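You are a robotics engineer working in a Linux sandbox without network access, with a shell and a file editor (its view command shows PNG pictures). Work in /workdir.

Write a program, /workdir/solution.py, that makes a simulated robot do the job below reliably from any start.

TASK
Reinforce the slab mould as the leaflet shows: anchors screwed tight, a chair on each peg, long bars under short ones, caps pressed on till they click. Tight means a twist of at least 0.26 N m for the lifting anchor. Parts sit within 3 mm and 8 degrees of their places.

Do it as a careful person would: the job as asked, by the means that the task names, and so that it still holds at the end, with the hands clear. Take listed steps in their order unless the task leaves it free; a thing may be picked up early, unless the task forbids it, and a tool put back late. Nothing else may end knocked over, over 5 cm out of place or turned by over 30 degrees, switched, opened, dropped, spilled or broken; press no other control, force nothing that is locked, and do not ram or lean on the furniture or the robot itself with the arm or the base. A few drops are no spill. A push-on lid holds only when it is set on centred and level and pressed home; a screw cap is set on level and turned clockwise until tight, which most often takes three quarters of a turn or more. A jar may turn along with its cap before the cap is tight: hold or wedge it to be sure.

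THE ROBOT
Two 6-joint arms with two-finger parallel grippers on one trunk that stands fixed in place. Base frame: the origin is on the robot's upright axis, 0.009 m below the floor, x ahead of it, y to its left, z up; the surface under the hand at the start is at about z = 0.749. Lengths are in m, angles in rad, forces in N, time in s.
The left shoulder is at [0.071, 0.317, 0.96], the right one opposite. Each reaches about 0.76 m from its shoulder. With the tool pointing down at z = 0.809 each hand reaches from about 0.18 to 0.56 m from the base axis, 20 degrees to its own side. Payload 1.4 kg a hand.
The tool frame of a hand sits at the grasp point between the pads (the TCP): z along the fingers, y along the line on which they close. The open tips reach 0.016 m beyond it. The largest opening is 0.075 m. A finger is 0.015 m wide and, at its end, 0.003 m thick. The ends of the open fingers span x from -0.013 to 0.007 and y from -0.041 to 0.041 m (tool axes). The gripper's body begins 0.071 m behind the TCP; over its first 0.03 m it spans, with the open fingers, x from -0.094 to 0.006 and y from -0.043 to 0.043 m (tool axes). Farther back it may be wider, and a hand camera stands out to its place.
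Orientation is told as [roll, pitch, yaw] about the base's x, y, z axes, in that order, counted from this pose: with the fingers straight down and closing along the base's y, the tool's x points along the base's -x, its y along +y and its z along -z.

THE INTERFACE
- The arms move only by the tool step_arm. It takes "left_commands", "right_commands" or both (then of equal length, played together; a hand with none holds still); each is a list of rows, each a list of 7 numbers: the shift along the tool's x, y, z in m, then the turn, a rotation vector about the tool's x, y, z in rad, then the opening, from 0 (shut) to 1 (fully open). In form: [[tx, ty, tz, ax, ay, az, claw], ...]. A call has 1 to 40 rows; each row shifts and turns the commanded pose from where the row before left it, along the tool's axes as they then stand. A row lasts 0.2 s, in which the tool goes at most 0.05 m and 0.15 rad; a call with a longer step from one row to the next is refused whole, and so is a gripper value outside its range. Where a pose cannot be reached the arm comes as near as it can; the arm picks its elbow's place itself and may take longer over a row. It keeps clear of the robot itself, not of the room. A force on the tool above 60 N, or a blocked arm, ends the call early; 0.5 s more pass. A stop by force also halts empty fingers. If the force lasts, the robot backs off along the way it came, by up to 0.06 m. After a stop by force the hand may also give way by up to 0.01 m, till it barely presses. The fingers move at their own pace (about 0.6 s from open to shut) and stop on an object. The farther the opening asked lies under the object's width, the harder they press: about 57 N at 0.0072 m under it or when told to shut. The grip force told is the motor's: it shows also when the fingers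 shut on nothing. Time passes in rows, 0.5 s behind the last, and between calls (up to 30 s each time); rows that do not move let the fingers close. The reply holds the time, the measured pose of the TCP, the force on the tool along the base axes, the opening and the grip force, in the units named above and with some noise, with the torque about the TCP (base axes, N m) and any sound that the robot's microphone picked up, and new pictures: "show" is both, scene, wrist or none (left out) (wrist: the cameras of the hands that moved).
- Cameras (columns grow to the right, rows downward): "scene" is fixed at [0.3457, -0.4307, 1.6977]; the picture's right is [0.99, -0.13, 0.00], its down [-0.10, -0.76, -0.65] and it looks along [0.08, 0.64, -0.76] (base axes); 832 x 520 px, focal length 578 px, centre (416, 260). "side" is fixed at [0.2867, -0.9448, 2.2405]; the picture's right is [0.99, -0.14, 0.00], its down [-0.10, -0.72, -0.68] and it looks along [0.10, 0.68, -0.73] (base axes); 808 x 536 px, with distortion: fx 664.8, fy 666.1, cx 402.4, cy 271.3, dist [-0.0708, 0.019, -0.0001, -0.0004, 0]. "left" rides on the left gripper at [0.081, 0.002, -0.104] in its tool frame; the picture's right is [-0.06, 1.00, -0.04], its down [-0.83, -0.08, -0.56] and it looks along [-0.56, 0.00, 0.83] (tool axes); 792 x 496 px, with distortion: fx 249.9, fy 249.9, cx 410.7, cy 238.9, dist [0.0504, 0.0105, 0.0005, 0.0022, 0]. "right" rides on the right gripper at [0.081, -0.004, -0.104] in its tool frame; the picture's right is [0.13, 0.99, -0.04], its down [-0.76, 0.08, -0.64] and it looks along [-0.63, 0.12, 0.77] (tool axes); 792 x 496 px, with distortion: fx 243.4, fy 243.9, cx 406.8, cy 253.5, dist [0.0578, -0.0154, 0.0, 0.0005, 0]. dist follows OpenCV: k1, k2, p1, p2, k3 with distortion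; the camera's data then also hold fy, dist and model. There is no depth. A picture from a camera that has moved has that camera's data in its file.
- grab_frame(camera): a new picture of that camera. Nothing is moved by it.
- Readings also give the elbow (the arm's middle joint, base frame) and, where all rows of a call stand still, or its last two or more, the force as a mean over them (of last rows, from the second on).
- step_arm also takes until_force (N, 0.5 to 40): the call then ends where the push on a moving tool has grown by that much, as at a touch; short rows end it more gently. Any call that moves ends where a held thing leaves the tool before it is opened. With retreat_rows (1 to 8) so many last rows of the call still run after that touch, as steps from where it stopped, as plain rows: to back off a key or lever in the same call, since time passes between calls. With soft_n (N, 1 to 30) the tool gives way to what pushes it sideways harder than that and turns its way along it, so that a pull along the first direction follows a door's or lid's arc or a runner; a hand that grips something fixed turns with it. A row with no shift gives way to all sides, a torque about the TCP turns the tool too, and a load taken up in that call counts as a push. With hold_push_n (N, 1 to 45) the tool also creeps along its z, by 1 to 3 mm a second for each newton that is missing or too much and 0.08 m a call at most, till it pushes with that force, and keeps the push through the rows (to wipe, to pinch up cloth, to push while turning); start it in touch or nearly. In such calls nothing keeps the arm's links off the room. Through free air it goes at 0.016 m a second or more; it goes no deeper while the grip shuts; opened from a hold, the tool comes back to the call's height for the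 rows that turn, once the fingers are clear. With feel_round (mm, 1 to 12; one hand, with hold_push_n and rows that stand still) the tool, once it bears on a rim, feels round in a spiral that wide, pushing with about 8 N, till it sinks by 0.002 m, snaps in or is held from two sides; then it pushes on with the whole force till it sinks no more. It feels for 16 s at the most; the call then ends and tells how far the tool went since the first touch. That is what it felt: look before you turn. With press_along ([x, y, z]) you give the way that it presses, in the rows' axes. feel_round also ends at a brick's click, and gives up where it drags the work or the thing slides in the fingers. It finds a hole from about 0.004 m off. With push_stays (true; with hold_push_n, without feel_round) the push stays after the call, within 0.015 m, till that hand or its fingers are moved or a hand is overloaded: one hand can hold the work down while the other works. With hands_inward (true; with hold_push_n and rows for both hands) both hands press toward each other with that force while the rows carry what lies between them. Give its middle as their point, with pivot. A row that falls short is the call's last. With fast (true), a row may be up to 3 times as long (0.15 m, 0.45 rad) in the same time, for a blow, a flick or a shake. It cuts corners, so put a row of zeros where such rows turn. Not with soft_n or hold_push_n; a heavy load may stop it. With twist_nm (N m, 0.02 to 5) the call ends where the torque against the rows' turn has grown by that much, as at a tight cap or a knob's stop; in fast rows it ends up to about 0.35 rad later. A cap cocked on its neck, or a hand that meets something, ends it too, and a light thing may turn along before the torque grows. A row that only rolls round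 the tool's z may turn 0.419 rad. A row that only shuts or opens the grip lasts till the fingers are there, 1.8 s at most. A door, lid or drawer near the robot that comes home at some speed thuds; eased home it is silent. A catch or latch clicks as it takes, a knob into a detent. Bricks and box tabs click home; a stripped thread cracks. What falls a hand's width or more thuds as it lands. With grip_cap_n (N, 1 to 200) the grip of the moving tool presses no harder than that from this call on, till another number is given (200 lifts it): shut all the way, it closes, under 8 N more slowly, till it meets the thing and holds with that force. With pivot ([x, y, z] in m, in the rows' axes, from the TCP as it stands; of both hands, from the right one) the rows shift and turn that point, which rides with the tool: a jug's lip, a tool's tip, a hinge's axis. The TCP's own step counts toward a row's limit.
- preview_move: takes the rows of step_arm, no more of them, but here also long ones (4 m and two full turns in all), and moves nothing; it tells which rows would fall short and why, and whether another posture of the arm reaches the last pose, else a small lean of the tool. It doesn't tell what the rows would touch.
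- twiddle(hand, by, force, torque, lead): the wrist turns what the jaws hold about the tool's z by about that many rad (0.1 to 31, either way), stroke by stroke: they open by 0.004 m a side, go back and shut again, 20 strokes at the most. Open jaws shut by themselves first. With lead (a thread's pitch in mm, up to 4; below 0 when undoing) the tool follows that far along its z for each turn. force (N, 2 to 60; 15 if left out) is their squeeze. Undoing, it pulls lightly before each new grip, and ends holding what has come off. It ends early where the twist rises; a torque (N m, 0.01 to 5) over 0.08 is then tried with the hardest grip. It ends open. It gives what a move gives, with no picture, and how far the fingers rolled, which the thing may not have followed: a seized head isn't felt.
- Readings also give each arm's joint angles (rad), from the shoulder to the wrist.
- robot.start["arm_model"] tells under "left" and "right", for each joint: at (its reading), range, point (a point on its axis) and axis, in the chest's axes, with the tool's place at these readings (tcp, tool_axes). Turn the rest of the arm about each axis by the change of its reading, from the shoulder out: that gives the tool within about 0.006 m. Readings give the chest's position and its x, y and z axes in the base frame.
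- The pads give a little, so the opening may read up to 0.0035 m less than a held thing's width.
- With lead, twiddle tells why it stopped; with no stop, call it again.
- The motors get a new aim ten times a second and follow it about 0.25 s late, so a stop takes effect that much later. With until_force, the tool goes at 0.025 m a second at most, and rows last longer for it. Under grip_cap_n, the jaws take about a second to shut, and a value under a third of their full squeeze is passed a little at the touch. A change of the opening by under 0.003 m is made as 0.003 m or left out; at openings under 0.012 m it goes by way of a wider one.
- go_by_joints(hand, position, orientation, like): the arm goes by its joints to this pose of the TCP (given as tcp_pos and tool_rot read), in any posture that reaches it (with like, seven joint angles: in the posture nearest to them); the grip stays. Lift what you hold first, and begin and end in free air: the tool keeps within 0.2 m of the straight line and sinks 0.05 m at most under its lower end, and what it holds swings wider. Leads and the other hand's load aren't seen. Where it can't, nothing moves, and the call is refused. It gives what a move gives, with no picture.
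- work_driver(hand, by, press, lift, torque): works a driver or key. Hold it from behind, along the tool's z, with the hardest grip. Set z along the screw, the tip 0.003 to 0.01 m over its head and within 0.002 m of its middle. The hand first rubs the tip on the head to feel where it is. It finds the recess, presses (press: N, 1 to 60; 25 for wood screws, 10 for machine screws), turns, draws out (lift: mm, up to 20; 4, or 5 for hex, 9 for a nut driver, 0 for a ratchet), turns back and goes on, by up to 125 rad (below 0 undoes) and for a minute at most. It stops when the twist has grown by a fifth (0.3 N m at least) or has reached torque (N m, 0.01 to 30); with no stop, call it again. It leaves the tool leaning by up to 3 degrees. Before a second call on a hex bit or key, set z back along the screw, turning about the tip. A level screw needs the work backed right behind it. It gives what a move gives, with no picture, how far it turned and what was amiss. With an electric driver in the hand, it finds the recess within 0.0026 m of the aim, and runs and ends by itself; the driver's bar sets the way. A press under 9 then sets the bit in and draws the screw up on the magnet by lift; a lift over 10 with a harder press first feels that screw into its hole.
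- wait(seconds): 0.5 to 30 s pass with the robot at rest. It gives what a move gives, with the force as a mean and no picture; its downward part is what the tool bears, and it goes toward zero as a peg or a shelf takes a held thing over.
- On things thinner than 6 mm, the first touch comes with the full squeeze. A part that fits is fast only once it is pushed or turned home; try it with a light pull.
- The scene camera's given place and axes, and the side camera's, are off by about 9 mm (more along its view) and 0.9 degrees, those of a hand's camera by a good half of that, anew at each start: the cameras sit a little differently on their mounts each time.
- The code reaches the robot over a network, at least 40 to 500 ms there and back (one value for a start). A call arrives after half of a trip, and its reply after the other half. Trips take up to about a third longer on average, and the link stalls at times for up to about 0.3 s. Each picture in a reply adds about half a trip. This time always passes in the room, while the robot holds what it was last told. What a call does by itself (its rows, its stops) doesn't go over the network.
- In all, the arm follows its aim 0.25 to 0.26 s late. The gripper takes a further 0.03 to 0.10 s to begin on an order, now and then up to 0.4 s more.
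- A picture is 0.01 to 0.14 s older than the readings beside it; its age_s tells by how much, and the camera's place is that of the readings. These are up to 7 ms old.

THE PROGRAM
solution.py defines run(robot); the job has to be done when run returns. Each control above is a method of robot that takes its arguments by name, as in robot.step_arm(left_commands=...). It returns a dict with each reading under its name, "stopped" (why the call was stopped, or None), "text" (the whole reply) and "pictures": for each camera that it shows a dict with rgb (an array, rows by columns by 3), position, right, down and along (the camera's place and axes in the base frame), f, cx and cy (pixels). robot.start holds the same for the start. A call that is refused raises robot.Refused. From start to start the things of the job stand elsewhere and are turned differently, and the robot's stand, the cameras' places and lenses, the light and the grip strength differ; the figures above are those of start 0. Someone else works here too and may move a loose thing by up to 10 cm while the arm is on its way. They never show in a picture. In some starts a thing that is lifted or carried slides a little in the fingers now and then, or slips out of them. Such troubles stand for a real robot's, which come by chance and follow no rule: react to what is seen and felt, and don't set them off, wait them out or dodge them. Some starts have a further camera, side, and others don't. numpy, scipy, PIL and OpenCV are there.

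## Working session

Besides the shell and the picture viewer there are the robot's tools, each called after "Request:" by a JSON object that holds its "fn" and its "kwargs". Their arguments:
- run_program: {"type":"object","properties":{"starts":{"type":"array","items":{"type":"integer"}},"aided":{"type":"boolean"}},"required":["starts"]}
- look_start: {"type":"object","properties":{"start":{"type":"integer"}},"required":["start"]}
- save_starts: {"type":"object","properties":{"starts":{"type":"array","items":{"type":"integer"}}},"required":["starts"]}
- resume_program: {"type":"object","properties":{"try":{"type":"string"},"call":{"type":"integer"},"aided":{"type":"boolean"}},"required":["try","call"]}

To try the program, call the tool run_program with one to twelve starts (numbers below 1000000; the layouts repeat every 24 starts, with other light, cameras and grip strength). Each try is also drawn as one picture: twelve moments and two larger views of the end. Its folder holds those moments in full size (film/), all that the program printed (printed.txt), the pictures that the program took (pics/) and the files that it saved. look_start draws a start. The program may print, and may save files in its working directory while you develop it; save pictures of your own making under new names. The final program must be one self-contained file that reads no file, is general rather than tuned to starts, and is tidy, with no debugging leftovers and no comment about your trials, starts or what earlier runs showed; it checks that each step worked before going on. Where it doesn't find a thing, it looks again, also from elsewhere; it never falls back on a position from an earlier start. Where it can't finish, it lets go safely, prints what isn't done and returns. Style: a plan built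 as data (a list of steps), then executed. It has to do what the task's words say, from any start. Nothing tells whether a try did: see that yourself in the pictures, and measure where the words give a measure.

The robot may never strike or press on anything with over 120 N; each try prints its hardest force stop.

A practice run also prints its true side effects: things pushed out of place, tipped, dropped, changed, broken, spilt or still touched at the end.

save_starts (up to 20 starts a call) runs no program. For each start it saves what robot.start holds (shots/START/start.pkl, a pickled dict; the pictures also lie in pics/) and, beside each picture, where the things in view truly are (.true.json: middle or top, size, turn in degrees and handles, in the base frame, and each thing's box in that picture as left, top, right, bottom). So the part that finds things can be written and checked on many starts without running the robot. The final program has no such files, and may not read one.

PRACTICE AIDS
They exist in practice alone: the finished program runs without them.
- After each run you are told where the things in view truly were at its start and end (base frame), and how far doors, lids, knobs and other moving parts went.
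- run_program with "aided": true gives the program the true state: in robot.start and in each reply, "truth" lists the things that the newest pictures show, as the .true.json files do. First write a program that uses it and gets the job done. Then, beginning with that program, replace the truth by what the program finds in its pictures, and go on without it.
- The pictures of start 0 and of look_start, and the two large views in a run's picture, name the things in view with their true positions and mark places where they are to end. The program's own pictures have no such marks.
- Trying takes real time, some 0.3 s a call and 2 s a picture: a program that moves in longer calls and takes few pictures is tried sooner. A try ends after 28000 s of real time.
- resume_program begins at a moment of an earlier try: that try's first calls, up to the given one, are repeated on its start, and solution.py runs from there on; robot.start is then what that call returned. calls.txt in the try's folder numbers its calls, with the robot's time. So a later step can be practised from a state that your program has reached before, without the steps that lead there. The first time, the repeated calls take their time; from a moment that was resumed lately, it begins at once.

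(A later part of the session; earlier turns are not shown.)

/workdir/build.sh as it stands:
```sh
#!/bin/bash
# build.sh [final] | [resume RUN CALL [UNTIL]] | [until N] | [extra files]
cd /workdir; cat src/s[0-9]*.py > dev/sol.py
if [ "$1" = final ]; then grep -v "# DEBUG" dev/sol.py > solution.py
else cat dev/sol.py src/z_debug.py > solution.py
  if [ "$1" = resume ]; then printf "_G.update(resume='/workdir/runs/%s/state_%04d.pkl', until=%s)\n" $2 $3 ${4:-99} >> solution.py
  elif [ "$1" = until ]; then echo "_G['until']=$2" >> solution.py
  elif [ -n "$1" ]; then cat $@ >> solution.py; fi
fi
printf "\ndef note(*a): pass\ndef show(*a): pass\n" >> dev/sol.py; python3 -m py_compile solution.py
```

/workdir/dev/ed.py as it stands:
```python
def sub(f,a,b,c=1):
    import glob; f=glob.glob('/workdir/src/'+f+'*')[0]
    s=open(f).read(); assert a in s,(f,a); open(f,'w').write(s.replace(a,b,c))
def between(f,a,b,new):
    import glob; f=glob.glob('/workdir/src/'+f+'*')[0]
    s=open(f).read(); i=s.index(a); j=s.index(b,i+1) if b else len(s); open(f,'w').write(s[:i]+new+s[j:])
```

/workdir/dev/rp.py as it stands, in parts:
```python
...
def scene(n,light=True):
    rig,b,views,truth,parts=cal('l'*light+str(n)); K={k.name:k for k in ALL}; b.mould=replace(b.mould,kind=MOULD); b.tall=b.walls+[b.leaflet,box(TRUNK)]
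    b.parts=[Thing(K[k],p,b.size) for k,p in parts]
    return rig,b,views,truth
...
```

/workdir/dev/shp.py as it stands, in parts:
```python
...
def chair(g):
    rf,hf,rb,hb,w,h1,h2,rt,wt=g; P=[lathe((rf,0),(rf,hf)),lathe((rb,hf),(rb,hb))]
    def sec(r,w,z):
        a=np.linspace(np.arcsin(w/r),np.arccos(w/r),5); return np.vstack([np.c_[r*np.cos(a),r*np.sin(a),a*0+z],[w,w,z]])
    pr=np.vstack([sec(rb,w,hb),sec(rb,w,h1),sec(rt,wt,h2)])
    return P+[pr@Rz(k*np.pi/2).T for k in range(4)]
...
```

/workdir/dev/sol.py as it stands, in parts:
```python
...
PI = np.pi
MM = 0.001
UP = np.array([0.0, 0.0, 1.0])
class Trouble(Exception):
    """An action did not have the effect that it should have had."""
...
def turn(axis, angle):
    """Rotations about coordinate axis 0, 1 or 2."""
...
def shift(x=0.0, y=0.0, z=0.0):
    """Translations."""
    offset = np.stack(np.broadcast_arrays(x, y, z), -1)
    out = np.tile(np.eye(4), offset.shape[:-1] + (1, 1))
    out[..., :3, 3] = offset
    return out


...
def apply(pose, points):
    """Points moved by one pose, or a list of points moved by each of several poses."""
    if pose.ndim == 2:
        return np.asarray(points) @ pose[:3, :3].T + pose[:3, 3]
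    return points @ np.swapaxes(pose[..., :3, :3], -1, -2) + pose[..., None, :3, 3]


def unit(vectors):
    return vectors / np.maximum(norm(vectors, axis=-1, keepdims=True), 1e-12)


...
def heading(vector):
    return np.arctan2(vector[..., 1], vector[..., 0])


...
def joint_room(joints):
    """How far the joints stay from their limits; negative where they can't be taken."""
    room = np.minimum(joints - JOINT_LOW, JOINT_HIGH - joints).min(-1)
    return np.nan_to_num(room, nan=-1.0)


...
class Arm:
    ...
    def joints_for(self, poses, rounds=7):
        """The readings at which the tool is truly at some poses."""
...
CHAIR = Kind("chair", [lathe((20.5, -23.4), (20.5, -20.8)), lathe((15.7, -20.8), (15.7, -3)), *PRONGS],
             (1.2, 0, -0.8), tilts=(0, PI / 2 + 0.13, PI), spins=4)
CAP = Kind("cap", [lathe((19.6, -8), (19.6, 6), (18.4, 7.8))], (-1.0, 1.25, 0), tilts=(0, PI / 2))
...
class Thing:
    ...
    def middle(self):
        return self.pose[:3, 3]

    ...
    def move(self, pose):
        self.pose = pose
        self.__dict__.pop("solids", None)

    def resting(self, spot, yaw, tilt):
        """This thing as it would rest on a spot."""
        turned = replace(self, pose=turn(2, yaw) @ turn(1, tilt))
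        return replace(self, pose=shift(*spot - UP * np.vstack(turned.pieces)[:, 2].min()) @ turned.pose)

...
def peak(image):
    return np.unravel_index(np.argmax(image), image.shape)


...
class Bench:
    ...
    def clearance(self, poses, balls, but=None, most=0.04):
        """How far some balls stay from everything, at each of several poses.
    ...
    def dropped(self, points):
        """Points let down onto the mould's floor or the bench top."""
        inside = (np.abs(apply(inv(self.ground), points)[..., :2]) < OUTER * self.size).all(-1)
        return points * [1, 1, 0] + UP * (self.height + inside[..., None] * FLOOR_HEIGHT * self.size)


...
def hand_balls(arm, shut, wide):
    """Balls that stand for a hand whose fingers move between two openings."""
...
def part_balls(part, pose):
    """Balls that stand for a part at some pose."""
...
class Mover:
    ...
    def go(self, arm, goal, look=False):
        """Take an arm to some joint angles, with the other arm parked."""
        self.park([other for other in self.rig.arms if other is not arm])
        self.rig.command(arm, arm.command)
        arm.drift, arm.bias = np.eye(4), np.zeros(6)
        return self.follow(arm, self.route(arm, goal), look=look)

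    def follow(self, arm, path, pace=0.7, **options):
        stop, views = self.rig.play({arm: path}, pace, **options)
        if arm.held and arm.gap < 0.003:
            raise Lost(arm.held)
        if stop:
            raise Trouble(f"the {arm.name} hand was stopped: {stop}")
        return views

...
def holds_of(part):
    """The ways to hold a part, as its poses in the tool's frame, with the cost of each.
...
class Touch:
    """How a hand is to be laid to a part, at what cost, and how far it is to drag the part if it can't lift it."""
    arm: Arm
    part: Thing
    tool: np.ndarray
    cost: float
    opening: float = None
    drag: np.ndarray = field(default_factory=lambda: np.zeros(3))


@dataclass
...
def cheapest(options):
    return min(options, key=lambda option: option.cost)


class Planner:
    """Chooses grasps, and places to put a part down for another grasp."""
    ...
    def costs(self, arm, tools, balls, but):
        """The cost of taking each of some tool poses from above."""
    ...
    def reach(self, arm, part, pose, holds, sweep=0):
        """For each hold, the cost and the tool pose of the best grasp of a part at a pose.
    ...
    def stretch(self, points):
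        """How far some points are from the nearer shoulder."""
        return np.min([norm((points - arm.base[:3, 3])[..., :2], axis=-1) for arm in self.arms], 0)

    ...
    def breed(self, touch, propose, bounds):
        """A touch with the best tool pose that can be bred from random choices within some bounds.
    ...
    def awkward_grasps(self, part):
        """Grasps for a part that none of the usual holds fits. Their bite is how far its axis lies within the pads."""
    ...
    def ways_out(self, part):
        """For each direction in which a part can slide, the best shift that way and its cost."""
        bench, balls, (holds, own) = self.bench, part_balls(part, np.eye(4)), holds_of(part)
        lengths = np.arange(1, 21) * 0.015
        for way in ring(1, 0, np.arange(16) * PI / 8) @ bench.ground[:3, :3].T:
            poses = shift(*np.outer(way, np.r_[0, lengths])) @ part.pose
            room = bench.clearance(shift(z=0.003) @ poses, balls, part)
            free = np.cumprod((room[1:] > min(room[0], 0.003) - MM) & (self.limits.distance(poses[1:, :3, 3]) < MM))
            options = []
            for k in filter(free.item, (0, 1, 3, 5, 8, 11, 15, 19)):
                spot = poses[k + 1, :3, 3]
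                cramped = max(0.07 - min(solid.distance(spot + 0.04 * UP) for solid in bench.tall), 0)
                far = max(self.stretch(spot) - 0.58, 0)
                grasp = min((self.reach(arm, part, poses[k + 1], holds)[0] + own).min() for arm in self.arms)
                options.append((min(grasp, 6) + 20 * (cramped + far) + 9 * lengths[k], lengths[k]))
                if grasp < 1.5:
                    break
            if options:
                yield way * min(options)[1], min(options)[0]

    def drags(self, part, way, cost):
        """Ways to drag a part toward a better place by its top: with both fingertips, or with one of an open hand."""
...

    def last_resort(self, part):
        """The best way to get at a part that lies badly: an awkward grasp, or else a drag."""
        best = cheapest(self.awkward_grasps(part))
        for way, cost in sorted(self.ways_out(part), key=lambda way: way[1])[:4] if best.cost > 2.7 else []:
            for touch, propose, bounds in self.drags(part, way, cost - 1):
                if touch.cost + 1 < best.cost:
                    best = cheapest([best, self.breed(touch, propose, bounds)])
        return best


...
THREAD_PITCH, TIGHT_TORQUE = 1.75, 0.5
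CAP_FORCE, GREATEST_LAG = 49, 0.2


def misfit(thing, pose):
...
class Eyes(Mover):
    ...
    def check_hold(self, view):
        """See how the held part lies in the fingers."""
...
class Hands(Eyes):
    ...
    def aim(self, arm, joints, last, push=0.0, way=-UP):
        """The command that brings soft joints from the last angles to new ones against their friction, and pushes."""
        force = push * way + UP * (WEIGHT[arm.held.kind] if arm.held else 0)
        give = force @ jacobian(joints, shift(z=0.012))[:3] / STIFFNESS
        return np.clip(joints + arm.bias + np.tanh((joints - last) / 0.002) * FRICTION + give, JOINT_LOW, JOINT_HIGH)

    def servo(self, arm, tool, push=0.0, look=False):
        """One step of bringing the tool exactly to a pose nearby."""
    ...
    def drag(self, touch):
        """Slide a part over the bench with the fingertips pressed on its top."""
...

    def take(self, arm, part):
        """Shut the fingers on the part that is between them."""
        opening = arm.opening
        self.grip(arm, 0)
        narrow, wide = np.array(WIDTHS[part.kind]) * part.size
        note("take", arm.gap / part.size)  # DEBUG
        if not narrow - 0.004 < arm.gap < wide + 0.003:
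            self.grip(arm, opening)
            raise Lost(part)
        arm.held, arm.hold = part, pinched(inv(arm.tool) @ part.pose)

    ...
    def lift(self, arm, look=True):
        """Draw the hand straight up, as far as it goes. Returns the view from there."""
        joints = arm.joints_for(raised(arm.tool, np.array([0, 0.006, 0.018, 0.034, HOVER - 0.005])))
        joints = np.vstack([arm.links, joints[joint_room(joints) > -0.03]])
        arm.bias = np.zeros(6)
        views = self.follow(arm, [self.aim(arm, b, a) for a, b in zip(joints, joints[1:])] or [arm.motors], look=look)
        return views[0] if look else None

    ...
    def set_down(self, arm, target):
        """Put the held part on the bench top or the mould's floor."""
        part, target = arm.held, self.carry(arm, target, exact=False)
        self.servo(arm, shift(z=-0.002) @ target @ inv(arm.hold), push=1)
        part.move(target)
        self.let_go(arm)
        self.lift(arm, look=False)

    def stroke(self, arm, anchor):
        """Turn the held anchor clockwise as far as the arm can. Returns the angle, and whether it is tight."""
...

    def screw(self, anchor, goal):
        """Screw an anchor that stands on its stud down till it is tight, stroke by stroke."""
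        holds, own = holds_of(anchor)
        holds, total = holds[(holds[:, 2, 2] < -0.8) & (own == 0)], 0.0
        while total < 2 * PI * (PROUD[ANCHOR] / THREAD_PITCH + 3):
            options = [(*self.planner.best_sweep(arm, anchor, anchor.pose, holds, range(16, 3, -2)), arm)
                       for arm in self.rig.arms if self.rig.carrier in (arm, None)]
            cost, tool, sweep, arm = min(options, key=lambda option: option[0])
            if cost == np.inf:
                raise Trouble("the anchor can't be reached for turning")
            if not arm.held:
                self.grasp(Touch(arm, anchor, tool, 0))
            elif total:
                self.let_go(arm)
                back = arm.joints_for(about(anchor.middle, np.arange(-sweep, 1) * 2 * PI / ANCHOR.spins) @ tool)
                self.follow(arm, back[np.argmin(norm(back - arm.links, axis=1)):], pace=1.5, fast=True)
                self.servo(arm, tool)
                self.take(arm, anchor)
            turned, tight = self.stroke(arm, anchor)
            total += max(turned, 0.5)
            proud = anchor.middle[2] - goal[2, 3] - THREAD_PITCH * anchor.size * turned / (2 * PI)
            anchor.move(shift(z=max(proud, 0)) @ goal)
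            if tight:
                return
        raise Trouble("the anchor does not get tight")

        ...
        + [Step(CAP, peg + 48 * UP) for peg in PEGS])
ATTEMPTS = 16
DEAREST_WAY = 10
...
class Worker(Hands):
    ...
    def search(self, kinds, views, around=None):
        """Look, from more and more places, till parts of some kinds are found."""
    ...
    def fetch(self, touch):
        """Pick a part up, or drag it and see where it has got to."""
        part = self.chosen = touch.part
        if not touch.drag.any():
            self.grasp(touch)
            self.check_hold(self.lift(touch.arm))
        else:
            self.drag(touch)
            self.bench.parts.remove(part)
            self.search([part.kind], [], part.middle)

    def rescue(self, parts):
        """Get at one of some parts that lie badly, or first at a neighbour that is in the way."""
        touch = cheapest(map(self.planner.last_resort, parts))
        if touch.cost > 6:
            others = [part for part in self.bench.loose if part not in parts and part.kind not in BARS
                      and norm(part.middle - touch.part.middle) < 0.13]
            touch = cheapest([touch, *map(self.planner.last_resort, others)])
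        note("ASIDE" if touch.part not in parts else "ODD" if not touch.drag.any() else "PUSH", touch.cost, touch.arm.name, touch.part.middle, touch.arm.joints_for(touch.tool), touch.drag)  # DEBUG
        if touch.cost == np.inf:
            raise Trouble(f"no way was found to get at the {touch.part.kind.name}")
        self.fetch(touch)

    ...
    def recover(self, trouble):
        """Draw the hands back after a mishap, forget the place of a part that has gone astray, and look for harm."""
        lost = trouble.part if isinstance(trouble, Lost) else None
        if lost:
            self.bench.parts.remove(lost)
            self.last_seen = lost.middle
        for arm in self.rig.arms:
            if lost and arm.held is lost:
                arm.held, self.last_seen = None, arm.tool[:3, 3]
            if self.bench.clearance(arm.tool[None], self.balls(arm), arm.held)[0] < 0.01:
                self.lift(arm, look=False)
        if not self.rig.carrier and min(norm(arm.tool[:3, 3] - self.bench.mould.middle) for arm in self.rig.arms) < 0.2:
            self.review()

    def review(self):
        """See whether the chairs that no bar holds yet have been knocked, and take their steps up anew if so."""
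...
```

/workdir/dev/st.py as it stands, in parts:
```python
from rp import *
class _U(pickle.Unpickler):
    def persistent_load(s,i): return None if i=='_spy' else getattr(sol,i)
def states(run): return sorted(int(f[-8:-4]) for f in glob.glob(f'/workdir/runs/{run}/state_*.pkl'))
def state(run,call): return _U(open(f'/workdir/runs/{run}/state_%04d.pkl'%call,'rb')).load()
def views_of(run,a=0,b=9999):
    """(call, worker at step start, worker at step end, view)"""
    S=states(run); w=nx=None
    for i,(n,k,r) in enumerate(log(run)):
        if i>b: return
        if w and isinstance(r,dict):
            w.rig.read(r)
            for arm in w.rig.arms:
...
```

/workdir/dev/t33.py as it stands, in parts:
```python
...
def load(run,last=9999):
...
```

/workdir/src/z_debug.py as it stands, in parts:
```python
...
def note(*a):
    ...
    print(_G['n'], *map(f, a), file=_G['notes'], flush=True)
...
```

View /workdir/shots/20/pics/000_scene.png

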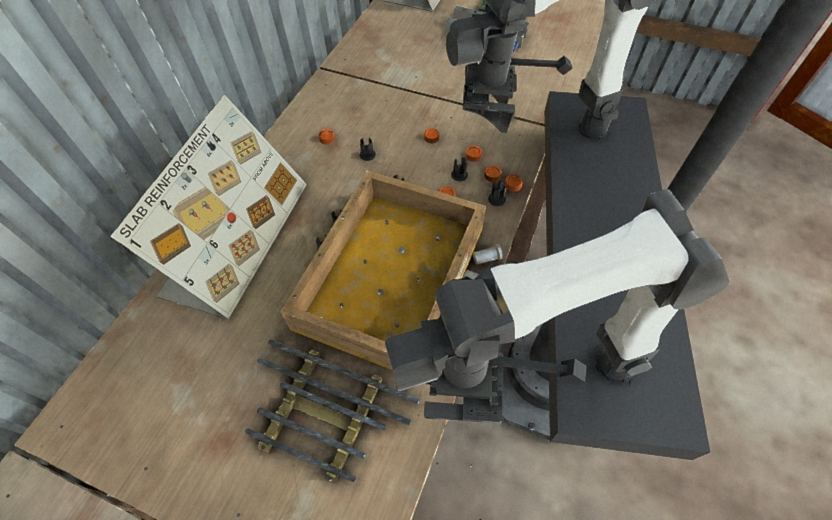

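```bash
cd /workdir; sed -n 1,45p src/s3_view.py; python3 -c "
import json
for t in json.load(open('shots/20/pics/000_scene.true.json')): print(t)" | cut -c1-220
```

```text
# ---------------------------------------------------------------------------- pictures

TRUNK = grid([-0.2, 0.16], [-0.43, 0.43], [0.8, 0.86])
HAND_BODY = grid([-94, 6], [-43, 43], [-101, -71]) * MM
FINGER = np.vstack([grid([-8, 6.7], [0, 3], [16]), grid([-92, 8.6], [0, 25.5], [-59, -71])]) * MM
FINGER_AS_SEEN = [np.vstack([grid([-6, 6.7], [0, 2.6], [16]), grid([-26, 7.4], [0, 6.5], [-10])]) * MM,
                  np.vstack([grid([-26, 7.4], [0, 6.5], [-10]) * MM, FINGER[4:]])]


def both_fingers(points, gap):
    return [(points + [0, gap / 2, 0]) * [1, side, 1] for side in (-1, 1)]


def sample(image, pixels, smooth=True):
    """Values of an image at any array of pixel places; zero outside of it."""
    flat = pixels.reshape(-1, 2).astype(np.float32)
    padded = np.pad(flat, ((0, 512 - len(flat) % 512), (0, 0))).reshape(-1, 512, 2)
    values = cv2.remap(image, padded, None, cv2.INTER_LINEAR if smooth else cv2.INTER_NEAREST)
    return values.reshape(-1, *image.shape[2:])[:len(flat)].reshape(pixels.shape[:-1] + image.shape[2:])


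def blur(image, sigma):
    return cv2.GaussianBlur(np.asarray(image, np.float32), (0, 0), sigma)


def grow(image, radius):
    size = 2 * int(round(radius)) + 1
    return cv2.dilate(image, cv2.getStructuringElement(cv2.MORPH_ELLIPSE, (size, size)))


def tint(colour, a, b):
    """Balance of two colour channels, which light and shade leave much the same."""
    return (colour[..., a] - colour[..., b]) / (colour[..., a] + colour[..., b] + 12)


class View:
    """An undistorted picture from a hand's camera, with the posture in which it was taken."""

    def __init__(self, arm, picture):
        self.arm, self.joints, self.gap = arm, arm.links, arm.gap
        self.focus, self.centre = picture["f"], np.array([picture["cx"], picture["cy"]]) - 0.5
        lens, ideal = (np.array([[self.focus, 0, self.centre[0]], [0, fy, self.centre[1]], [0, 0, 1]])
                       for fy in (picture.get("fy", self.focus), self.focus))
        rgb = np.ascontiguousarray(picture["rgb"], np.uint8)
        maps = cv2.initUndistortRectifyMap(lens, np.array(picture.get("dist", np.zeros(5)), float), None, ideal,
time_s
things
```

```bash
cd /workdir/dev; cat rp.py | head -60; cat > t60.py <<'E'
from st import *
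np.set_printoptions(precision=2,suppress=True)
rng=np.random.default_rng(0)
for run,c in (('037_start332',399),('037_start330',919)):
    w=state(run,c); b=w.bench
    for p in [p for p in b.loose if p.kind is CHAIR and p.middle[0]>0.55]:
        loc=apply(inv(b.ground),p.middle)/b.size
        print(run,loc,p.middle,b.size, np.degrees(heading((inv(b.ground)@p.pose)[:3,0])))
        for d in (15,20,25,30,35,40):
            res=[]
            for arm in w.rig.arms:
                best=None
                balls=hand_balls(arm,0,0)
                for depth in (-5,0,3,6,9,12,16,20,25,30,40):
                    tip=apply(b.ground,np.array([138+d,loc[1],46.7-depth])*b.size)
                    az,tilt,yaw=rng.uniform([-2,0,-4],[2,1.15,4],(8000,3)).T
                    tools=shift(*tip)@turn(2,az)@turn(1,PI-tilt)@turn(2,az-yaw)@shift(z=-0.016)
                    j=arm.joints_for(tools,rounds=2); ok=joint_room(j)>0.03
                    if not ok.any(): continue
                    cl=b.clearance(tools[ok],balls,p,most=0.008)
                    if cl.max()>0.002: best=(depth,int(np.degrees(tilt[ok][cl.argmax()])),round(float(j[ok][cl.argmax(),2]),2))
                    else: break
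                res.append((arm.name[0],best))
            print('  d',d,res)
E
python3 t60.py
```

```text
import sys,pickle,time,os,glob
import sol
from sol import *
np.set_printoptions(precision=4,suppress=True,linewidth=170)
def log(run):
    f=open(f'/workdir/runs/{run}/log.pkl','rb')
    while 1:
        try: n,k,r=pickle.load(f)
        except Exception: return
        yield n,k,r
def dec(r): return dict(r,pictures={c:dict(v,rgb=cv2.imdecode(v['rgb'],1)) for c,v in r['pictures'].items()})
class End(BaseException): pass
class Replay:
    class Refused(Exception): pass
    def __init__(s,run): s.it=log(run); s.start=dec(next(s.it)[2]); s.n=0
    def __getattr__(s,name):
        def call(**k):
            try: n,k0,r=next(s.it)
            except StopIteration: raise End()
            s.n+=1; assert n==name,(s.n,n,name)
            if isinstance(r,str): raise s.Refused(r)
            return dec(r)
        return call
def save(im,name='a'): cv2.imwrite(f'/workdir/v/{name}.png',np.clip(im,0,255).astype(np.uint8)[...,::-1] if im.ndim==3 else np.clip(im,0,255).astype(np.uint8))
def mont(T,cols):
    T=[np.dstack([t]*3) if t.ndim==2 else t for t in T]; H=max(t.shape[0] for t in T);W=max(t.shape[1] for t in T); M=np.zeros((H*((len(T)+cols-1)//cols),W*cols,3),np.float32)
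    for i,t in enumerate(T): M[i//cols*H:i//cols*H+t.shape[0],i%cols*W:i%cols*W+t.shape[1]]=t
    return M
def tile(view,things,S=300,mask=None,gamma=.7,pad=1.25):
    pts=np.vstack([view.outline(t.pieces,view.clear if mask is None else mask)[0] for t in things]); 
    uv=view.project(np.vstack(things[0].pieces)); uv=np.clip(uv,0,[792,496]); c=(uv.max(0)+uv.min(0))/2; k=S/((uv.max(0)-uv.min(0)).max()*pad+6)
    im=cv2.warpAffine(view.rgb,np.array([[k,0,S/2-k*c[0]],[0,k,S/2-k*c[1]]]),(S,S),flags=cv2.INTER_CUBIC); im=(255*(im/255.)**gamma).astype(np.uint8)
    for u in view.project(pts): cv2.circle(im,tuple(np.round(((u-c)*k+S/2)*16).astype(int).tolist()),8 if k>2 else 1,(0,255,255),-1,8,4)
    return im
def photo(sights,cells,normal=UP,power=2):
    tot=0;w=1e-9
    for v,m in sights:
        px=v.project(cells); t=v.eye-cells; s=sample(m,px,False)*(0.3*np.maximum(t@normal,0)/(t**2).sum(-1))**power; tot=tot+v.colour(px)*s[...,None]; w=w+s
    return tot/w[...,None]
def ruled(im,n):
    im=im.copy(); h,w=im.shape[:2]; im[h//2%n::n,::4]=255,0,0; im[::4,w//2%n::n]=255,0,0; im[h//2]=im[:,w//2]=0,0,255; return im
def cal(n): return pickle.load(open(f'/workdir/cal/{n}.pkl','rb'))
def bench_of(n): return cal(n)[:4]
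ALL=[CAP]*6+[CHAIR]*6+[ANCHOR]*2+[LONG_BAR]*2+[SHORT_BAR]*3
def scene(n,light=True):
    rig,b,views,truth,parts=cal('l'*light+str(n)); K={k.name:k for k in ALL}; b.mould=replace(b.mould,kind=MOULD); b.tall=b.walls+[b.leaflet,box(TRUNK)]
    b.parts=[Thing(K[k],p,b.size) for k,p in parts]
    return rig,b,views,truth
def goals(b):
    P=lambda p,z:b.mould.pose@shift(*(np.array(p)+[0,0,z])*b.size)
    return [(ANCHOR,P(s,28.2)) for s in STUDS]+[(CHAIR,P(s,23.4)) for s in PEGS]+[(LONG_BAR,P([x,0,0],25.4)@turn(2,PI/2)@turn(1,PI/2)) for x in (60,-60)]+[(SHORT_BAR,P([0,y,0],35.4)@turn(1,PI/2)) for y in (-110,0,110)]+[(CAP,P(s,51.4)) for s in PEGS]
037_start332 [159.07  -4.11  23.4 ] [0.66 0.06 0.77] 0.001068809241317519 42.80298187977371
  d 15 [('l', None), ('r', None)]
  d 20 [('l', None), ('r', None)]
  d 25 [('l', None), ('r', None)]
  d 30 [('l', None), ('r', None)]
  d 35 [('l', None), ('r', None)]
  d 40 [('l', None), ('r', None)]
037_start332 [160.24 -77.47  23.4 ] [ 0.64 -0.02  0.77] 0.001068809241317519 40.07044866793934
  d 15 [('l', None), ('r', None)]
  d 20 [('l', None), ('r', None)]
  d 25 [('l', None), ('r', (-5, 50, 0.34))]
  d 30 [('l', None), ('r', (-5, 46, 0.55))]
  d 35 [('l', None), ('r', (3, 44, 0.33))]
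  d 40 [('l', None), ('r', (9, 45, 0.45))]
037_start330 [ 330.17 -375.4    23.4 ] [ 0.8  -0.24  0.76] 0.0009451847824407257 24.362260471858455
  d 15 [('l', None), ('r', (40, 24, 1.08))]
  d 20 [('l', None), ('r', (40, 29, 1.08))]
  d 25 [('l', None), ('r', (40, 18, 0.5))]
  d 30 [('l', None), ('r', (40, 15, 0.94))]
  d 35 [('l', None), ('r', (40, 25, 0.85))]
  d 40 [('l', None), ('r', (40, 18, 0.8))]
037_start330 [ 191.13 -135.7    23.4 ] [ 0.68 -0.01  0.76] 0.0009451847824407257 17.564998160055872
  d 15 [('l', None), ('r', None)]
  d 20 [('l', None), ('r', None)]
  d 25 [('l', None), ('r', None)]
  d 30 [('l', None), ('r', None)]
  d 35 [('l', None), ('r', (0, 60, 0.54))]
  d 40 [('l', None), ('r', (6, 62, 0.57))]
```

```bash
cd /workdir/dev; cat > t61.py <<'E'
from st import *
np.set_printoptions(precision=2,suppress=True)
for n in map(int,sys.argv[1:]):
    rig,b,views,truth=scene(n); pl=Planner(rig.arms,b); pl.limits; parts=b.parts
    for p in parts:
        if p.kind in BARS: continue
        b.parts=[p]+[q for q in parts if q.kind in BARS and p.kind is not CAP]
        holds,own=holds_of(p)
        c=min(pl.reach(a,p,p.pose,holds)[0].min() for a in rig.arms)
        if c>3:
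            t=time.time(); aw=cheapest(pl.awkward_grasps(p)).cost
            print(n%24,p.kind.name,np.round(apply(inv(b.ground),p.middle)/b.size).astype(int),'r %.2f'%pl.stretch(p.middle),'reg %.1f awk %.1f'%(c,aw),'%.0fs'%(time.time()-t),flush=True)
E
export OMP_NUM_THREADS=1; (python3 t61.py $(seq 240 251) > /tmp/a1 &  python3 t61.py $(seq 252 263) > /tmp/a2; wait); cat /tmp/a1 /tmp/a2; cd ..; grep -E "drag|PUSH|ASIDE" runs/03[67]*/notes.txt | grep -vE "start33[02]" | cut -c1-160
```

```text
0 chair [224  -4  23] r 0.61 reg inf awk 1.2 2s
0 chair [ 264 -306   23] r 0.72 reg inf awk 1.7 1s
1 cap [-189  -96    8] r 0.27 reg inf awk inf 3s
2 cap [ 260 -461    8] r 0.69 reg inf awk 1.8 1s
2 anchor [ 179 -113   15] r 0.63 reg inf awk inf 3s
3 chair [-168 -121   23] r 0.32 reg inf awk inf 4s
7 chair [-160  -16   23] r 0.22 reg inf awk 4.4 4s
8 anchor [183   9  15] r 0.64 reg inf awk 2.5 3s
8 anchor [-207    5   15] r 0.34 reg inf awk 1.6 3s
9 anchor [ 220 -166   15] r 0.57 reg inf awk 0.7 2s
10 cap [-196 -111    8] r 0.30 reg inf awk 7.3 3s
10 cap [166 -86   8] r 0.58 reg inf awk 6.7 2s
12 chair [ 166 -183   23] r 0.61 reg inf awk 2.7 3s
12 chair [176 -46  23] r 0.63 reg inf awk 4.3 2s
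12 anchor [ -70 -213   15] r 0.37 reg inf awk 0.8 3s
13 anchor [ 186 -110   15] r 0.59 reg inf awk inf 2s
13 anchor [-193  -54   15] r 0.19 reg inf awk 2.0 3s
14 cap [ 165 -174    8] r 0.54 reg inf awk 2.3 2s
15 cap [ 224 -311    8] r 0.67 reg inf awk 1.2 2s
15 cap [-171 -176    8] r 0.32 reg inf awk 1.0 4s
15 cap [-167 -106    8] r 0.26 reg inf awk 3.7 3s
18 chair [ 330 -376   23] r 0.74 reg inf awk 4.1 1s
18 chair [ 191 -136   23] r 0.68 reg inf awk 3.8 2s
19 cap [-161 -106    8] r 0.26 reg inf awk 1.8 3s
19 cap [-160   51    8] r 0.18 reg inf awk inf 3s
20 cap [ 322 -315    8] r 0.69 reg inf awk 1.9 1s
20 chair [159  -4  23] r 0.65 reg inf awk inf 2s
20 chair [161 -77  23] r 0.65 reg inf awk inf 3s
21 anchor [ 190 -111   15] r 0.63 reg inf awk 3.0 2s
22 cap [ 256 -394    8] r 0.71 reg inf awk 5.7 1s
runs/036_start312/notes.txt:740 PUSH 7.48 left [0.629 0.293 0.756] [0.149 1.3 0.495 0.99 -0.371 -0.322] [0.006 -0.024 0]
runs/036_start312/notes.txt:766 drag [6.2 -24.2 0.0] [4.2 -24.3 0.3]
runs/036_start312/notes.txt:774 PUSH 3.11 left [0.632 0.269 0.756] [-0.222 1.3 0.722 0.734 0.436 0.518] [-0.009 -0.059 0]
runs/036_start312/notes.txt:794 drag [-8.6 -59.4 0.0] [-6.7 -56.7 -0.7]
runs/036_start313/notes.txt:820 PUSH 6.09 right [0.185 0.174 0.751] [1.2 1.1 1.0 0.948 0.291 -0.346] [0.003 0.025 -0]
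runs/036_start313/notes.txt:830 drag [2.8 24.8 -0.0] [3.7 26.3 0.2]
runs/036_start313/notes.txt:840 PUSH 5.52 left [0.188 0.2 0.751] [-0.5 0.1 2.6 0.5 -0.3 1.1] [0.01 0.089 -0]
runs/036_start313/notes.txt:850 drag [10.0 89.4 -0.0] [12.8 86.8 0.7]
runs/036_start313/notes.txt:860 PUSH 2.17 left [0.197 0.278 0.751] [0.1 0.1 2.7 0.6 0.1 -1.5] [0.01 0.089 -0]
runs/036_start313/notes.txt:871 drag [10.0 89.4 -0.0] [8.9 86.6 0.9]
runs/036_start313/notes.txt:879 PUSH 1.12 left [0.206 0.356 0.751] [0.5 0.2 2.6 0.5 0.1 -1.0] [0.01 0.089 -0]
runs/036_start313/notes.txt:891 drag [10.0 89.4 -0.0] [5.2 83.0 2.0]
runs/036_start314/notes.txt:153 ASIDE 1.54 right [0.673 -0.113 0.756] [0.307 1.3 0.65 0.504 -0.078 0.089] [0 0 0]
runs/036_start314/notes.txt:163 PUSH 3.84 right [0.637 -0.042 0.763] [0.4 1.4 0.3 1.0 -0.1 1.9] [0.008 -0.09 0]
runs/036_start314/notes.txt:177 drag [8.5 -89.6 0.0] [-0.2 -103.7 -25.8]
runs/036_start314/notes.txt:187 ASIDE 0.83 right [0.7 -0.168 0.77] [0.231 1.2 0.844 0.263 -0.132 0.11] [0 0 0]
runs/036_start314/notes.txt:206 PUSH 6.75 right [0.635 -0.056 0.763] [0.4 1.4 0.3 1.0 -0.2 1.8] [0.008 -0.09 0]
runs/036_start314/notes.txt:220 drag [8.5 -89.6 0.0] [-0.5 -96.4 -25.5]
runs/036_start314/notes.txt:230 PUSH 5.56 right [0.634 -0.071 0.763] [0.11 1.5 0.62 0.305 0.945 0.789] [0.002 -0.025 0]
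runs/036_start314/notes.txt:251 drag [2.4 -24.9 0.0] [1.6 -33.0 -25.7]
runs/036_start314/notes.txt:261 PUSH 4.10 right [0.634 -0.083 0.763] [0.241 1.4 0.442 0.884 0.68 -1.3] [0.006 -0.06 0]
runs/036_start314/notes.txt:275 drag [5.7 -59.7 0.0] [-5.9 -62.6 -24.3]
runs/036_start314/notes.txt:958 PUSH 3.01 right [0.72 -0.073 0.756] [0.2 1.5 0.5 0.4 0.3 1.9] [-0.057 -0.069 -0]
runs/036_start314/notes.txt:977 drag [-57.3 -69.4 -0.0] [-59.3 -69.1 -1.1]
runs/036_start315/notes.txt:370 PUSH 4.57 left [0.204 0.019 0.755] [-1.0 0.4 2.1 0.4 -0.4 0.6] [0.02 0.088 -0]
runs/036_start315/notes.txt:381 drag [19.7 87.8 -0.0] [13.9 95.8 -2.6]
runs/036_start319/notes.txt:378 PUSH 0.35 left [0.273 0.339 0.765] [-0.2 -0.1 2.8 0.2 0.2 1.3] [-0.03 -0.003 -0]
runs/036_start319/notes.txt:389 drag [-29.8 -3.3 -0.0] [-39.9 -1.5 -3.8]
runs/036_start322/notes.txt:757 PUSH 1.11 left [0.211 -0.036 0.744] [-1.1 0.7 1.7 0.6 -0.2 0.4] [0 -0.09 0]
runs/036_start322/notes.txt:769 drag [0.3 -90.0 0.0] [-1.0 -95.3 1.0]
runs/036_start322/notes.txt:849 PUSH 3.40 left [0.566 -0.011 0.744] [-0.422 1.3 0.673 0.695 -0.288 -0.591] [0.034 0.083 0]
runs/036_start322/notes.txt:875 drag [34.2 83.2 0.0] [33.2 84.8 -0.0]
runs/037_start327/notes.txt:795 PUSH 1.16 left [0.255 0.122 0.743] [-0.9 0.4 2.2 0.4 0.0 0.6] [0.014 -0.089 0]
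runs/037_start327/notes.txt:806 drag [14.4 -88.8 0.0] [16.9 -89.0 0.8]
runs/037_start328/notes.txt:836 PUSH 2.33 right [0.723 -0.065 0.752] [0.3 1.4 0.7 0.3 0.1 1.9] [-0.059 -0.013 -0]
runs/037_start328/notes.txt:850 drag [-58.7 -12.6 -0.0] [-56.8 -15.0 -1.1]
runs/037_start331/notes.txt:796 PUSH 3.24 left [0.238 0.31 0.745] [-0.4 0.1 2.8 0.2 0.2 1.1] [-0.005 0.024 -0]
runs/037_start331/notes.txt:807 drag [-5.2 24.5 -0.0] [-2.9 19.3 1.3]
runs/037_start331/notes.txt:819 PUSH 3.12 right [0.236 0.326 0.745] [1.3 1.2 0.982 0.173 0.095 -0.206] [0.019 -0.088 0]
runs/037_start331/notes.txt:832 drag [18.6 -88.0 0.0] [15.1 -95.9 -15.9]
runs/037_start331/notes.txt:846 PUSH 3.91 left [0.236 0.326 0.745] [-0.1 -0.0 2.8 0.3 0.5 -1.7] [-0.005 0.024 -0]
runs/037_start331/notes.txt:856 drag [-5.2 24.5 -0.0] [-4.3 19.8 1.6]
runs/037_start331/notes.txt:868 PUSH 4.81 left [0.232 0.342 0.745] [-0.2 -0.0 2.8 0.2 0.1 1.3] [0.019 -0.088 0]
runs/037_start331/notes.txt:880 drag [18.6 -88.0 0.0] [15.6 -76.9 1.7]
runs/037_start331/notes.txt:892 PUSH 2.50 left [0.247 0.275 0.745] [-0.3 0.0 2.7 0.2 -0.1 1.1] [-0.019 0.088 -0]
runs/037_start331/notes.txt:905 drag [-18.6 88.0 -0.0] [-20.8 83.3 1.1]
runs/037_start331/notes.txt:917 PUSH 4.78 right [0.235 0.332 0.745] [1.3 1.2 0.922 0.201 0.108 -0.186] [0.019 -0.088 0]
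runs/037_start331/notes.txt:930 drag [18.6 -88.0 0.0] [16.0 -95.2 -15.9]
runs/037_start331/notes.txt:942 PUSH 5.96 left [0.234 0.332 0.745] [-0.3 0.0 2.8 0.2 0.2 1.2] [0.019 -0.088 0]
runs/037_start331/notes.txt:952 drag [18.6 -88.0 0.0] [17.1 -81.6 1.2]
runs/037_start331/notes.txt:962 PUSH 2.56 right [0.251 0.258 0.745] [1.2 0.9 1.5 -0.1 0.2 -0.3] [-0.019 0.088 -0]
runs/037_start331/notes.txt:977 drag [-18.6 88.0 -0.0] [-15.9 41.7 -15.8]
runs/037_start331/notes.txt:987 PUSH 2.22 left [0.251 0.252 0.745] [-0.7 0.2 2.7 0.2 0.3 0.9] [0.019 -0.088 0]
runs/037_start331/notes.txt:991 PUSH 2.42 left [0.251 0.252 0.745] [-0.2 -0.1 3.0 -0.1 -0.3 1.1] [0.019 -0.088 0]
runs/037_start331/notes.txt:1001 drag [18.6 -88.0 0.0] [5.6 -13.5 -1.8]
runs/037_start331/notes.txt:1009 PUSH 2.41 left [0.252 0.248 0.745] [-0.4 -0.1 2.9 0.0 -0.1 1.3] [0.019 -0.088 0]
runs/037_start331/notes.txt:1023 drag [18.6 -88.0 0.0] [16.3 -70.0 1.2]
runs/037_start334/notes.txt:733 PUSH 2.78 left [0.709 0.01 0.742] [-0.4 1.4 0.7 0.2 0.0 -1.8] [-0.053 -0.073 -0]
runs/037_start334/notes.txt:747 drag [-52.9 -72.8 -0.0] [-50.1 -56.2 -14.9]
runs/037_start334/notes.txt:757 PUSH 2.43 left [0.698 -0.025 0.742] [-0.5 1.4 0.6 0.2 -0.1 1.9] [-0.051 -0.031 -0]
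runs/037_start334/notes.txt:767 drag [-51.1 -31.4 -0.0] [-49.4 -33.3 -1.0]
runs/037_start335/notes.txt:150 PUSH 0.26 right [0.219 -0.179 0.756] [0.4 0.0 2.7 0.4 0.0 1.9] [0.037 -0.047 0]
runs/037_start335/notes.txt:160 drag [37.0 -47.2 0.0] [38.2 -56.0 -6.1]
```

```bash
cd /workdir/dev; cp -r ../src ../old/src_037; cat > e1.py <<'E'
from ed import *
sub('s8a','''    """How a hand is to be laid to a part, at what cost, and how far it is to drag the part if it can't lift it."""''',
'''    """How a hand is to be laid to a part, and at what cost.

    A part that it can't lift it is to drag some way, or to shove with a bar that it takes up as a stick.
    """''')
sub('s8a','''    drag: np.ndarray = field(default_factory=lambda: np.zeros(3))
''','''    drag: np.ndarray = field(default_factory=lambda: np.zeros(3))
    stick: object = None
''')
sub('s8a','''                options.append((min(grasp, 6) + 20 * (cramped + far) + 9 * lengths[k], lengths[k]))''',
'''                options.append((min(grasp, 6 if k > 1 else 8) + 20 * (cramped + far) + 9 * lengths[k], lengths[k]))''')
between('s8a','    def last_resort(',None,'''    def shoves(self, part, way, cost):
        """Ways to shove a part toward a better place with the end of a bar that is held upright."""
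        bench, behind = self.bench, ((part.middle - np.vstack(part.pieces)) @ unit(way)).max() + 0.012
        spot = bench.dropped(part.middle - behind * unit(way)) + 0.007 * UP
        for bar, arm in itertools.product([bar for bar in bench.loose if bar.kind in BARS], self.arms):
            upright, (holds, own) = bar.resting(spot, 0, 0).pose, holds_of(bar)
            grasp, grasps = self.reach(arm, bar, bar.pose, holds)
            if grasp.min() < 3 and bench.clearance(upright[None], part_balls(bar, np.eye(4)), bar)[0] > 0.004:
                tools, balls = upright @ bar.kind.twins @ inv(holds)[:, None], self.balls(arm, bar)
                total = np.max([self.costs(arm, shift(*share * way) @ tools, balls, bar) for share in (0, 0.5, 1)], 0)
                total += (grasp + own)[:, None]
                hold, twin = peak(-total)
                yield Touch(arm, part, tools[hold, twin], cost + total.min(), None, way,
                            Touch(arm, bar, grasps[hold], grasp[hold]))

    def last_resort(self, part):
        """The best way to get at a part that lies badly: an awkward grasp, a shove or a drag, which may tip a chair."""
        best = cheapest(self.awkward_grasps(part))
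        for way, cost in sorted(self.ways_out(part), key=lambda way: way[1])[:4] if best.cost > 2.7 else []:
            if part.kind not in BARS and cost < best.cost:
                best = cheapest([best, *self.shoves(part, way, cost)])
            for touch, propose, bounds in self.drags(part, way, cost + (2 if part.kind is CHAIR else -1)):
                if touch.cost + 1 < best.cost:
                    best = cheapest([best, self.breed(touch, propose, bounds)])
        return best


''')
sub('s8b','''    def take(self, arm, part):''','''    def shove(self, touch):
        """Nudge a part along with the end of a bar, from the left and the right in turn, and put the bar back."""
        arm, bar, home = touch.arm, touch.stick.part, touch.stick.part.pose
        self.planner.failed.append(touch.tool)
        self.grasp(touch.stick)
        self.check_hold(self.lift(arm))
        tool = touch.tool @ inv(touch.stick.tool) @ home @ inv(arm.hold)
        nudges = [NUDGE * [1, (-1) ** k, 1] + [k * NUDGE[0, 0], 0, 0] for k in range(int(norm(touch.drag) / NUDGE[0, 0]) + 2)]
        steps = np.vstack([np.outer([0.05, 0.02, 0], UP), apply(turn(2, heading(touch.drag)), np.vstack(nudges))])
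        joints = arm.joints_for(shift(*steps.T) @ tool)
        joints = joints[np.cumprod(joint_room(joints) > -0.03) > 0]
        self.go(arm, joints[0])
        self.follow(arm, [self.aim(arm, b, a) for a, b in zip(joints, joints[1:])], pace=0.2)
        note("shove", touch.drag * 1e3, (arm.tool - tool)[:3, 3] * 1e3, len(joints), len(steps))  # DEBUG
        touch.part.move(shift(*touch.drag) @ touch.part.pose)
        self.check_hold(self.lift(arm))
        self.set_down(arm, home)

    def take(self, arm, part):''')
sub('s8b','''CAP_FORCE, GREATEST_LAG = 49, 0.2
''','''CAP_FORCE, GREATEST_LAG = 49, 0.2
NUDGE = np.array([[4, 16, 0], [12, 11, 0], [4, 0, 0]]) * MM
''')
sub('s8b','''            turned, tight = self.stroke(arm, anchor)
''','''            turned, tight = self.stroke(arm, anchor)
            if total < 1 and self.comes_off(arm):
                self.planner.failed.append(tool)
                raise Trouble("the anchor's thread has not caught")
''')
sub('s8b','''    def screw(self, anchor, goal):''','''    def comes_off(self, arm):
        """Whether the held part follows a light pull upward."""
        tool = arm.tool
        self.servo(arm, tool, push=-7)
        rise = arm.tool[2, 3] - tool[2, 3]
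        note("pull", (arm.tool - tool)[:3, 3] * 1e3, arm.force)  # DEBUG
        if rise < 0.005:
            self.servo(arm, tool, push=2)
        return rise >= 0.005

    def screw(self, anchor, goal):''')
sub('s9','ATTEMPTS = 16','ATTEMPTS = 30')
sub('s9','''        """Pick a part up, or drag it and see where it has got to."""''','''        """Pick a part up, or slide it and see where it has got to."""''')
sub('s9','''            self.drag(touch)
''','''            (self.shove if touch.stick else self.drag)(touch)
''')
sub('s9','''"ODD" if not touch.drag.any() else "PUSH"''','''"ODD" if not touch.drag.any() else "SHOVE" if touch.stick else "PUSH"''')
sub('s9','''        """Draw the hands back after a mishap, forget the place of a part that has gone astray, and look for harm."""''',
'''        """Draw the hands back after a mishap, and look for a part that has gone astray and for harm."""''')
sub('s9','''        if not self.rig.carrier and min(norm(arm.tool[:3, 3] - self.bench.mould.middle) for arm in self.rig.arms) < 0.2:
            self.review()
''','''        in_mould = min(norm(arm.tool[:3, 3] - self.bench.mould.middle) for arm in self.rig.arms) < 0.2
        if lost:
            self.search([lost.kind], [], self.last_seen)
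        if in_mould and not self.rig.carrier:
            self.review()
''')
E
python3 e1.py; cd ..; ./build.sh; cd dev; cat > t62.py <<'E'
from st import *
np.set_printoptions(precision=3,suppress=True)
for n in map(int,sys.argv[1:]):
    rig,b,views,truth=scene(n); pl=Planner(rig.arms,b); pl.limits; parts=b.parts
    for p in parts:
        if p.kind in BARS or p.kind is CAP: continue
        holds,own=holds_of(p)
        c=min(pl.reach(a,p,p.pose,holds)[0].min() for a in rig.arms)
        if c>3 and cheapest(pl.awkward_grasps(p)).cost>2.7:
            print(n%24,p.kind.name,np.round(apply(inv(b.ground),p.middle)/b.size).astype(int))
            for way,cost in sorted(pl.ways_out(p),key=lambda w:w[1])[:4]:
                t=time.time(); s=list(pl.shoves(p,way,cost))
                print('   way',(way@b.ground[:3,:3]*1e3).round(),'%.1f'%cost,[(x.arm.name[0],x.stick.part.kind.name[0],round(float(x.cost),1)) for x in s],'%.0fs'%(time.time()-t),flush=True)
            t=time.time(); x=pl.last_resort(p); print('  ->',x.arm.name,round(x.cost,1),x.drag,bool(x.stick),x.arm.joints_for(x.tool),'%.0fs'%(time.time()-t))
E
export OMP_NUM_THREADS=1; (python3 t62.py 260 242 243 > /tmp/a1 2>&1 &  python3 t62.py 258 253 247 252 > /tmp/a2 2>&1; wait); cat /tmp/a1 /tmp/a2
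```

```text
20 chair [159  -4  23]
   way [ 0. 60. -0.] 8.8 [('l', 'l', inf), ('l', 'l', inf), ('l', 's', inf), ('l', 's', inf), ('l', 's', inf)] 0s
   way [23. 55. -0.] 8.8 [('l', 'l', inf), ('l', 'l', inf), ('l', 's', inf), ('l', 's', inf), ('l', 's', inf)] 0s
   way [42. 42. -0.] 8.8 [] 0s
   way [55. 23. -0.] 9.0 [] 0s
  -> left 14.6 [ 0.015  0.058 -0.   ] False [-0.4    1.265  0.571  0.87  -0.262  1.504] 33s
20 chair [161 -77  23]
   way [  -0. -180.    0.] 2.0 [('l', 'l', inf), ('l', 'l', inf), ('l', 's', inf), ('l', 's', inf), ('l', 's', inf)] 0s
   way [  52. -125.    0.] 2.5 [('l', 'l', inf), ('l', 'l', inf), ('l', 's', inf), ('l', 's', inf), ('l', 's', inf)] 0s
   way [ 64. -64.   0.] 4.0 [] 0s
   way [ 55. -23.  -0.] 5.0 [] 0s
  -> right 6.1 [-0.023 -0.087  0.   ] False [ 0.32   1.383  0.396  0.799  0.668 -1.176] 10s
2 anchor [ 179 -113   15]
   way [ -0. -60.  -0.] 7.9 [('l', 'l', inf), ('l', 's', inf), ('l', 's', inf), ('l', 's', inf)] 0s
   way [ 0. 90.  0.] 8.3 [('l', 'l', inf), ('l', 's', inf), ('l', 's', inf), ('l', 's', inf)] 0s
   way [23. 55.  0.] 8.3 [('l', 'l', inf), ('l', 's', inf), ('l', 's', inf), ('l', 's', inf)] 0s
   way [ 55. -23.   0.] 8.5 [] 0s
  -> left 9.7 [-0.008  0.09  -0.   ] False [-0.442  1.415  0.472  0.472 -0.188 -0.46 ] 26s
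3 chair [-168 -121   23]
   way [  0. 300.   0.] 5.2 [('l', 'l', 6.2), ('l', 'l', 6.6), ('l', 's', 6.2), ('l', 's', 6.1), ('l', 's', 6.8)] 1s
   way [ -0. -60.  -0.] 7.3 [('l', 'l', 8.2), ('l', 'l', 8.3), ('l', 's', 8.2), ('l', 's', 8.2), ('l', 's', 8.8)] 1s
   way [ 6. 14. -0.] 9.0 [('l', 'l', 9.9), ('l', 'l', 10.0), ('l', 's', 10.3), ('l', 's', 10.3), ('l', 's', 10.8)] 1s
   way [  6. -14.  -0.] 9.0 [('l', 'l', 9.9), ('l', 'l', 10.0), ('l', 's', 9.9), ('l', 's', 9.9), ('l', 's', 10.5)] 1s
  -> left 6.1 [ 0.066  0.293 -0.   ] True [-0.796  0.63   1.775  0.952 -0.643 -1.028] 6s
18 chair [ 330 -376   23]
   way [-55.  23.   0.] 4.0 [('l', 'l', inf), ('l', 's', inf), ('l', 's', inf)] 0s
   way [-42. -42.   0.] 4.2 [('l', 'l', inf), ('l', 's', inf), ('l', 's', inf)] 0s
   way [-42.  42.   0.] 4.7 [('l', 'l', inf), ('l', 's', inf), ('l', 's', inf)] 0s
   way [-34. -83.   0.] 4.7 [('l', 'l', inf), ('l', 's', inf), ('l', 's', inf)] 0s
  -> right 6.1 [0. 0. 0.] False [ 0.058  1.512  0.437  0.047  0.187 -0.364] 3s
18 chair [ 191 -136   23]
   way [-34. -83.   0.] 2.8 [('l', 'l', inf), ('l', 's', inf), ('l', 's', inf)] 0s
   way [ -0. -60.   0.] 3.5 [('l', 'l', inf), ('l', 's', inf), ('l', 's', inf)] 0s
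   way [ 23. -55.   0.] 3.8 [('l', 'l', inf), ('l', 's', inf), ('l', 's', inf)] 0s
   way [ 42. -42.  -0.] 4.5 [('l', 'l', inf), ('l', 's', inf), ('l', 's', inf)] 0s
  -> right 4.0 [0. 0. 0.] False [0.321 1.294 0.77  0.164 0.407 0.189] 4s
13 anchor [ 186 -110   15]
   way [21. 21.  0.] 3.0 [('l', 'l', 4.1), ('l', 'l', 4.0), ('l', 's', 4.0), ('l', 's', 4.0), ('l', 's', 4.6)] 0s
   way [23. 55.  0.] 3.0 [('l', 'l', 4.6), ('l', 'l', 4.5), ('l', 's', 4.8), ('l', 's', 4.8), ('l', 's', 5.2)] 0s
   way [28. 11.  0.] 3.1 [('l', 'l', 4.2), ('l', 'l', 4.1), ('l', 's', 4.1), ('l', 's', 4.1), ('l', 's', 4.7)] 0s
   way [ 28. -11.   0.] 3.2 [('l', 'l', 4.3), ('l', 'l', 4.2), ('l', 's', 4.1), ('l', 's', 4.1), ('l', 's', 4.7)] 0s
  -> left 2.4 [ 0.021  0.021 -0.   ] False [-0.229  1.141  0.878  0.844  0.074 -1.808] 6s
7 chair [-160  -16   23]
   way [-30.   0.  -0.] 1.0 [] 0s
   way [-28. -11.  -0.] 1.1 [] 0s
   way [-28.  11.  -0.] 1.1 [] 0s
   way [-23. -55.   0.] 1.6 [('l', 'l', 2.4), ('l', 'l', 2.4), ('l', 's', 2.6), ('l', 's', 2.5), ('l', 's', 3.1)] 1s
  -> left 2.4 [-0.017 -0.058 -0.   ] True [-0.478 -0.062  2.642  0.67   0.9    1.421] 11s
12 chair [ 166 -183   23]
   way [ 21. -21.  -0.] 2.0 [] 0s
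   way [ -0. -30.  -0.] 2.0 [('l', 'l', inf), ('l', 'l', inf), ('l', 's', inf), ('l', 's', inf), ('l', 's', inf)] 0s
   way [ 11. -28.  -0.] 2.0 [('l', 'l', inf), ('l', 'l', inf), ('l', 's', inf), ('l', 's', inf), ('l', 's', inf)] 0s
   way [-11. -28.  -0.] 2.1 [('l', 'l', inf), ('l', 'l', inf), ('l', 's', inf), ('l', 's', inf), ('l', 's', inf)] 0s
  -> right 2.8 [0. 0. 0.] False [ 0.373  1.214  0.768  0.684 -0.232  0.896] 5s
12 chair [176 -46  23]
   way [  0. 300.   0.] 4.0 [('l', 'l', inf), ('l', 'l', inf), ('l', 's', inf), ('l', 's', inf), ('l', 's', inf)] 0s
   way [23. 55.  0.] 4.2 [('l', 'l', inf), ('l', 'l', inf), ('l', 's', inf), ('l', 's', inf), ('l', 's', inf)] 0s
   way [28. 11.  0.] 4.3 [] 0s
   way [21. 21.  0.] 4.9 [('l', 'l', inf), ('l', 'l', inf), ('l', 's', inf), ('l', 's', inf), ('l', 's', inf)] 0s
  -> left 4.2 [0. 0. 0.] False [-0.306  1.334  0.582  0.596 -0.224 -0.144] 4s
```

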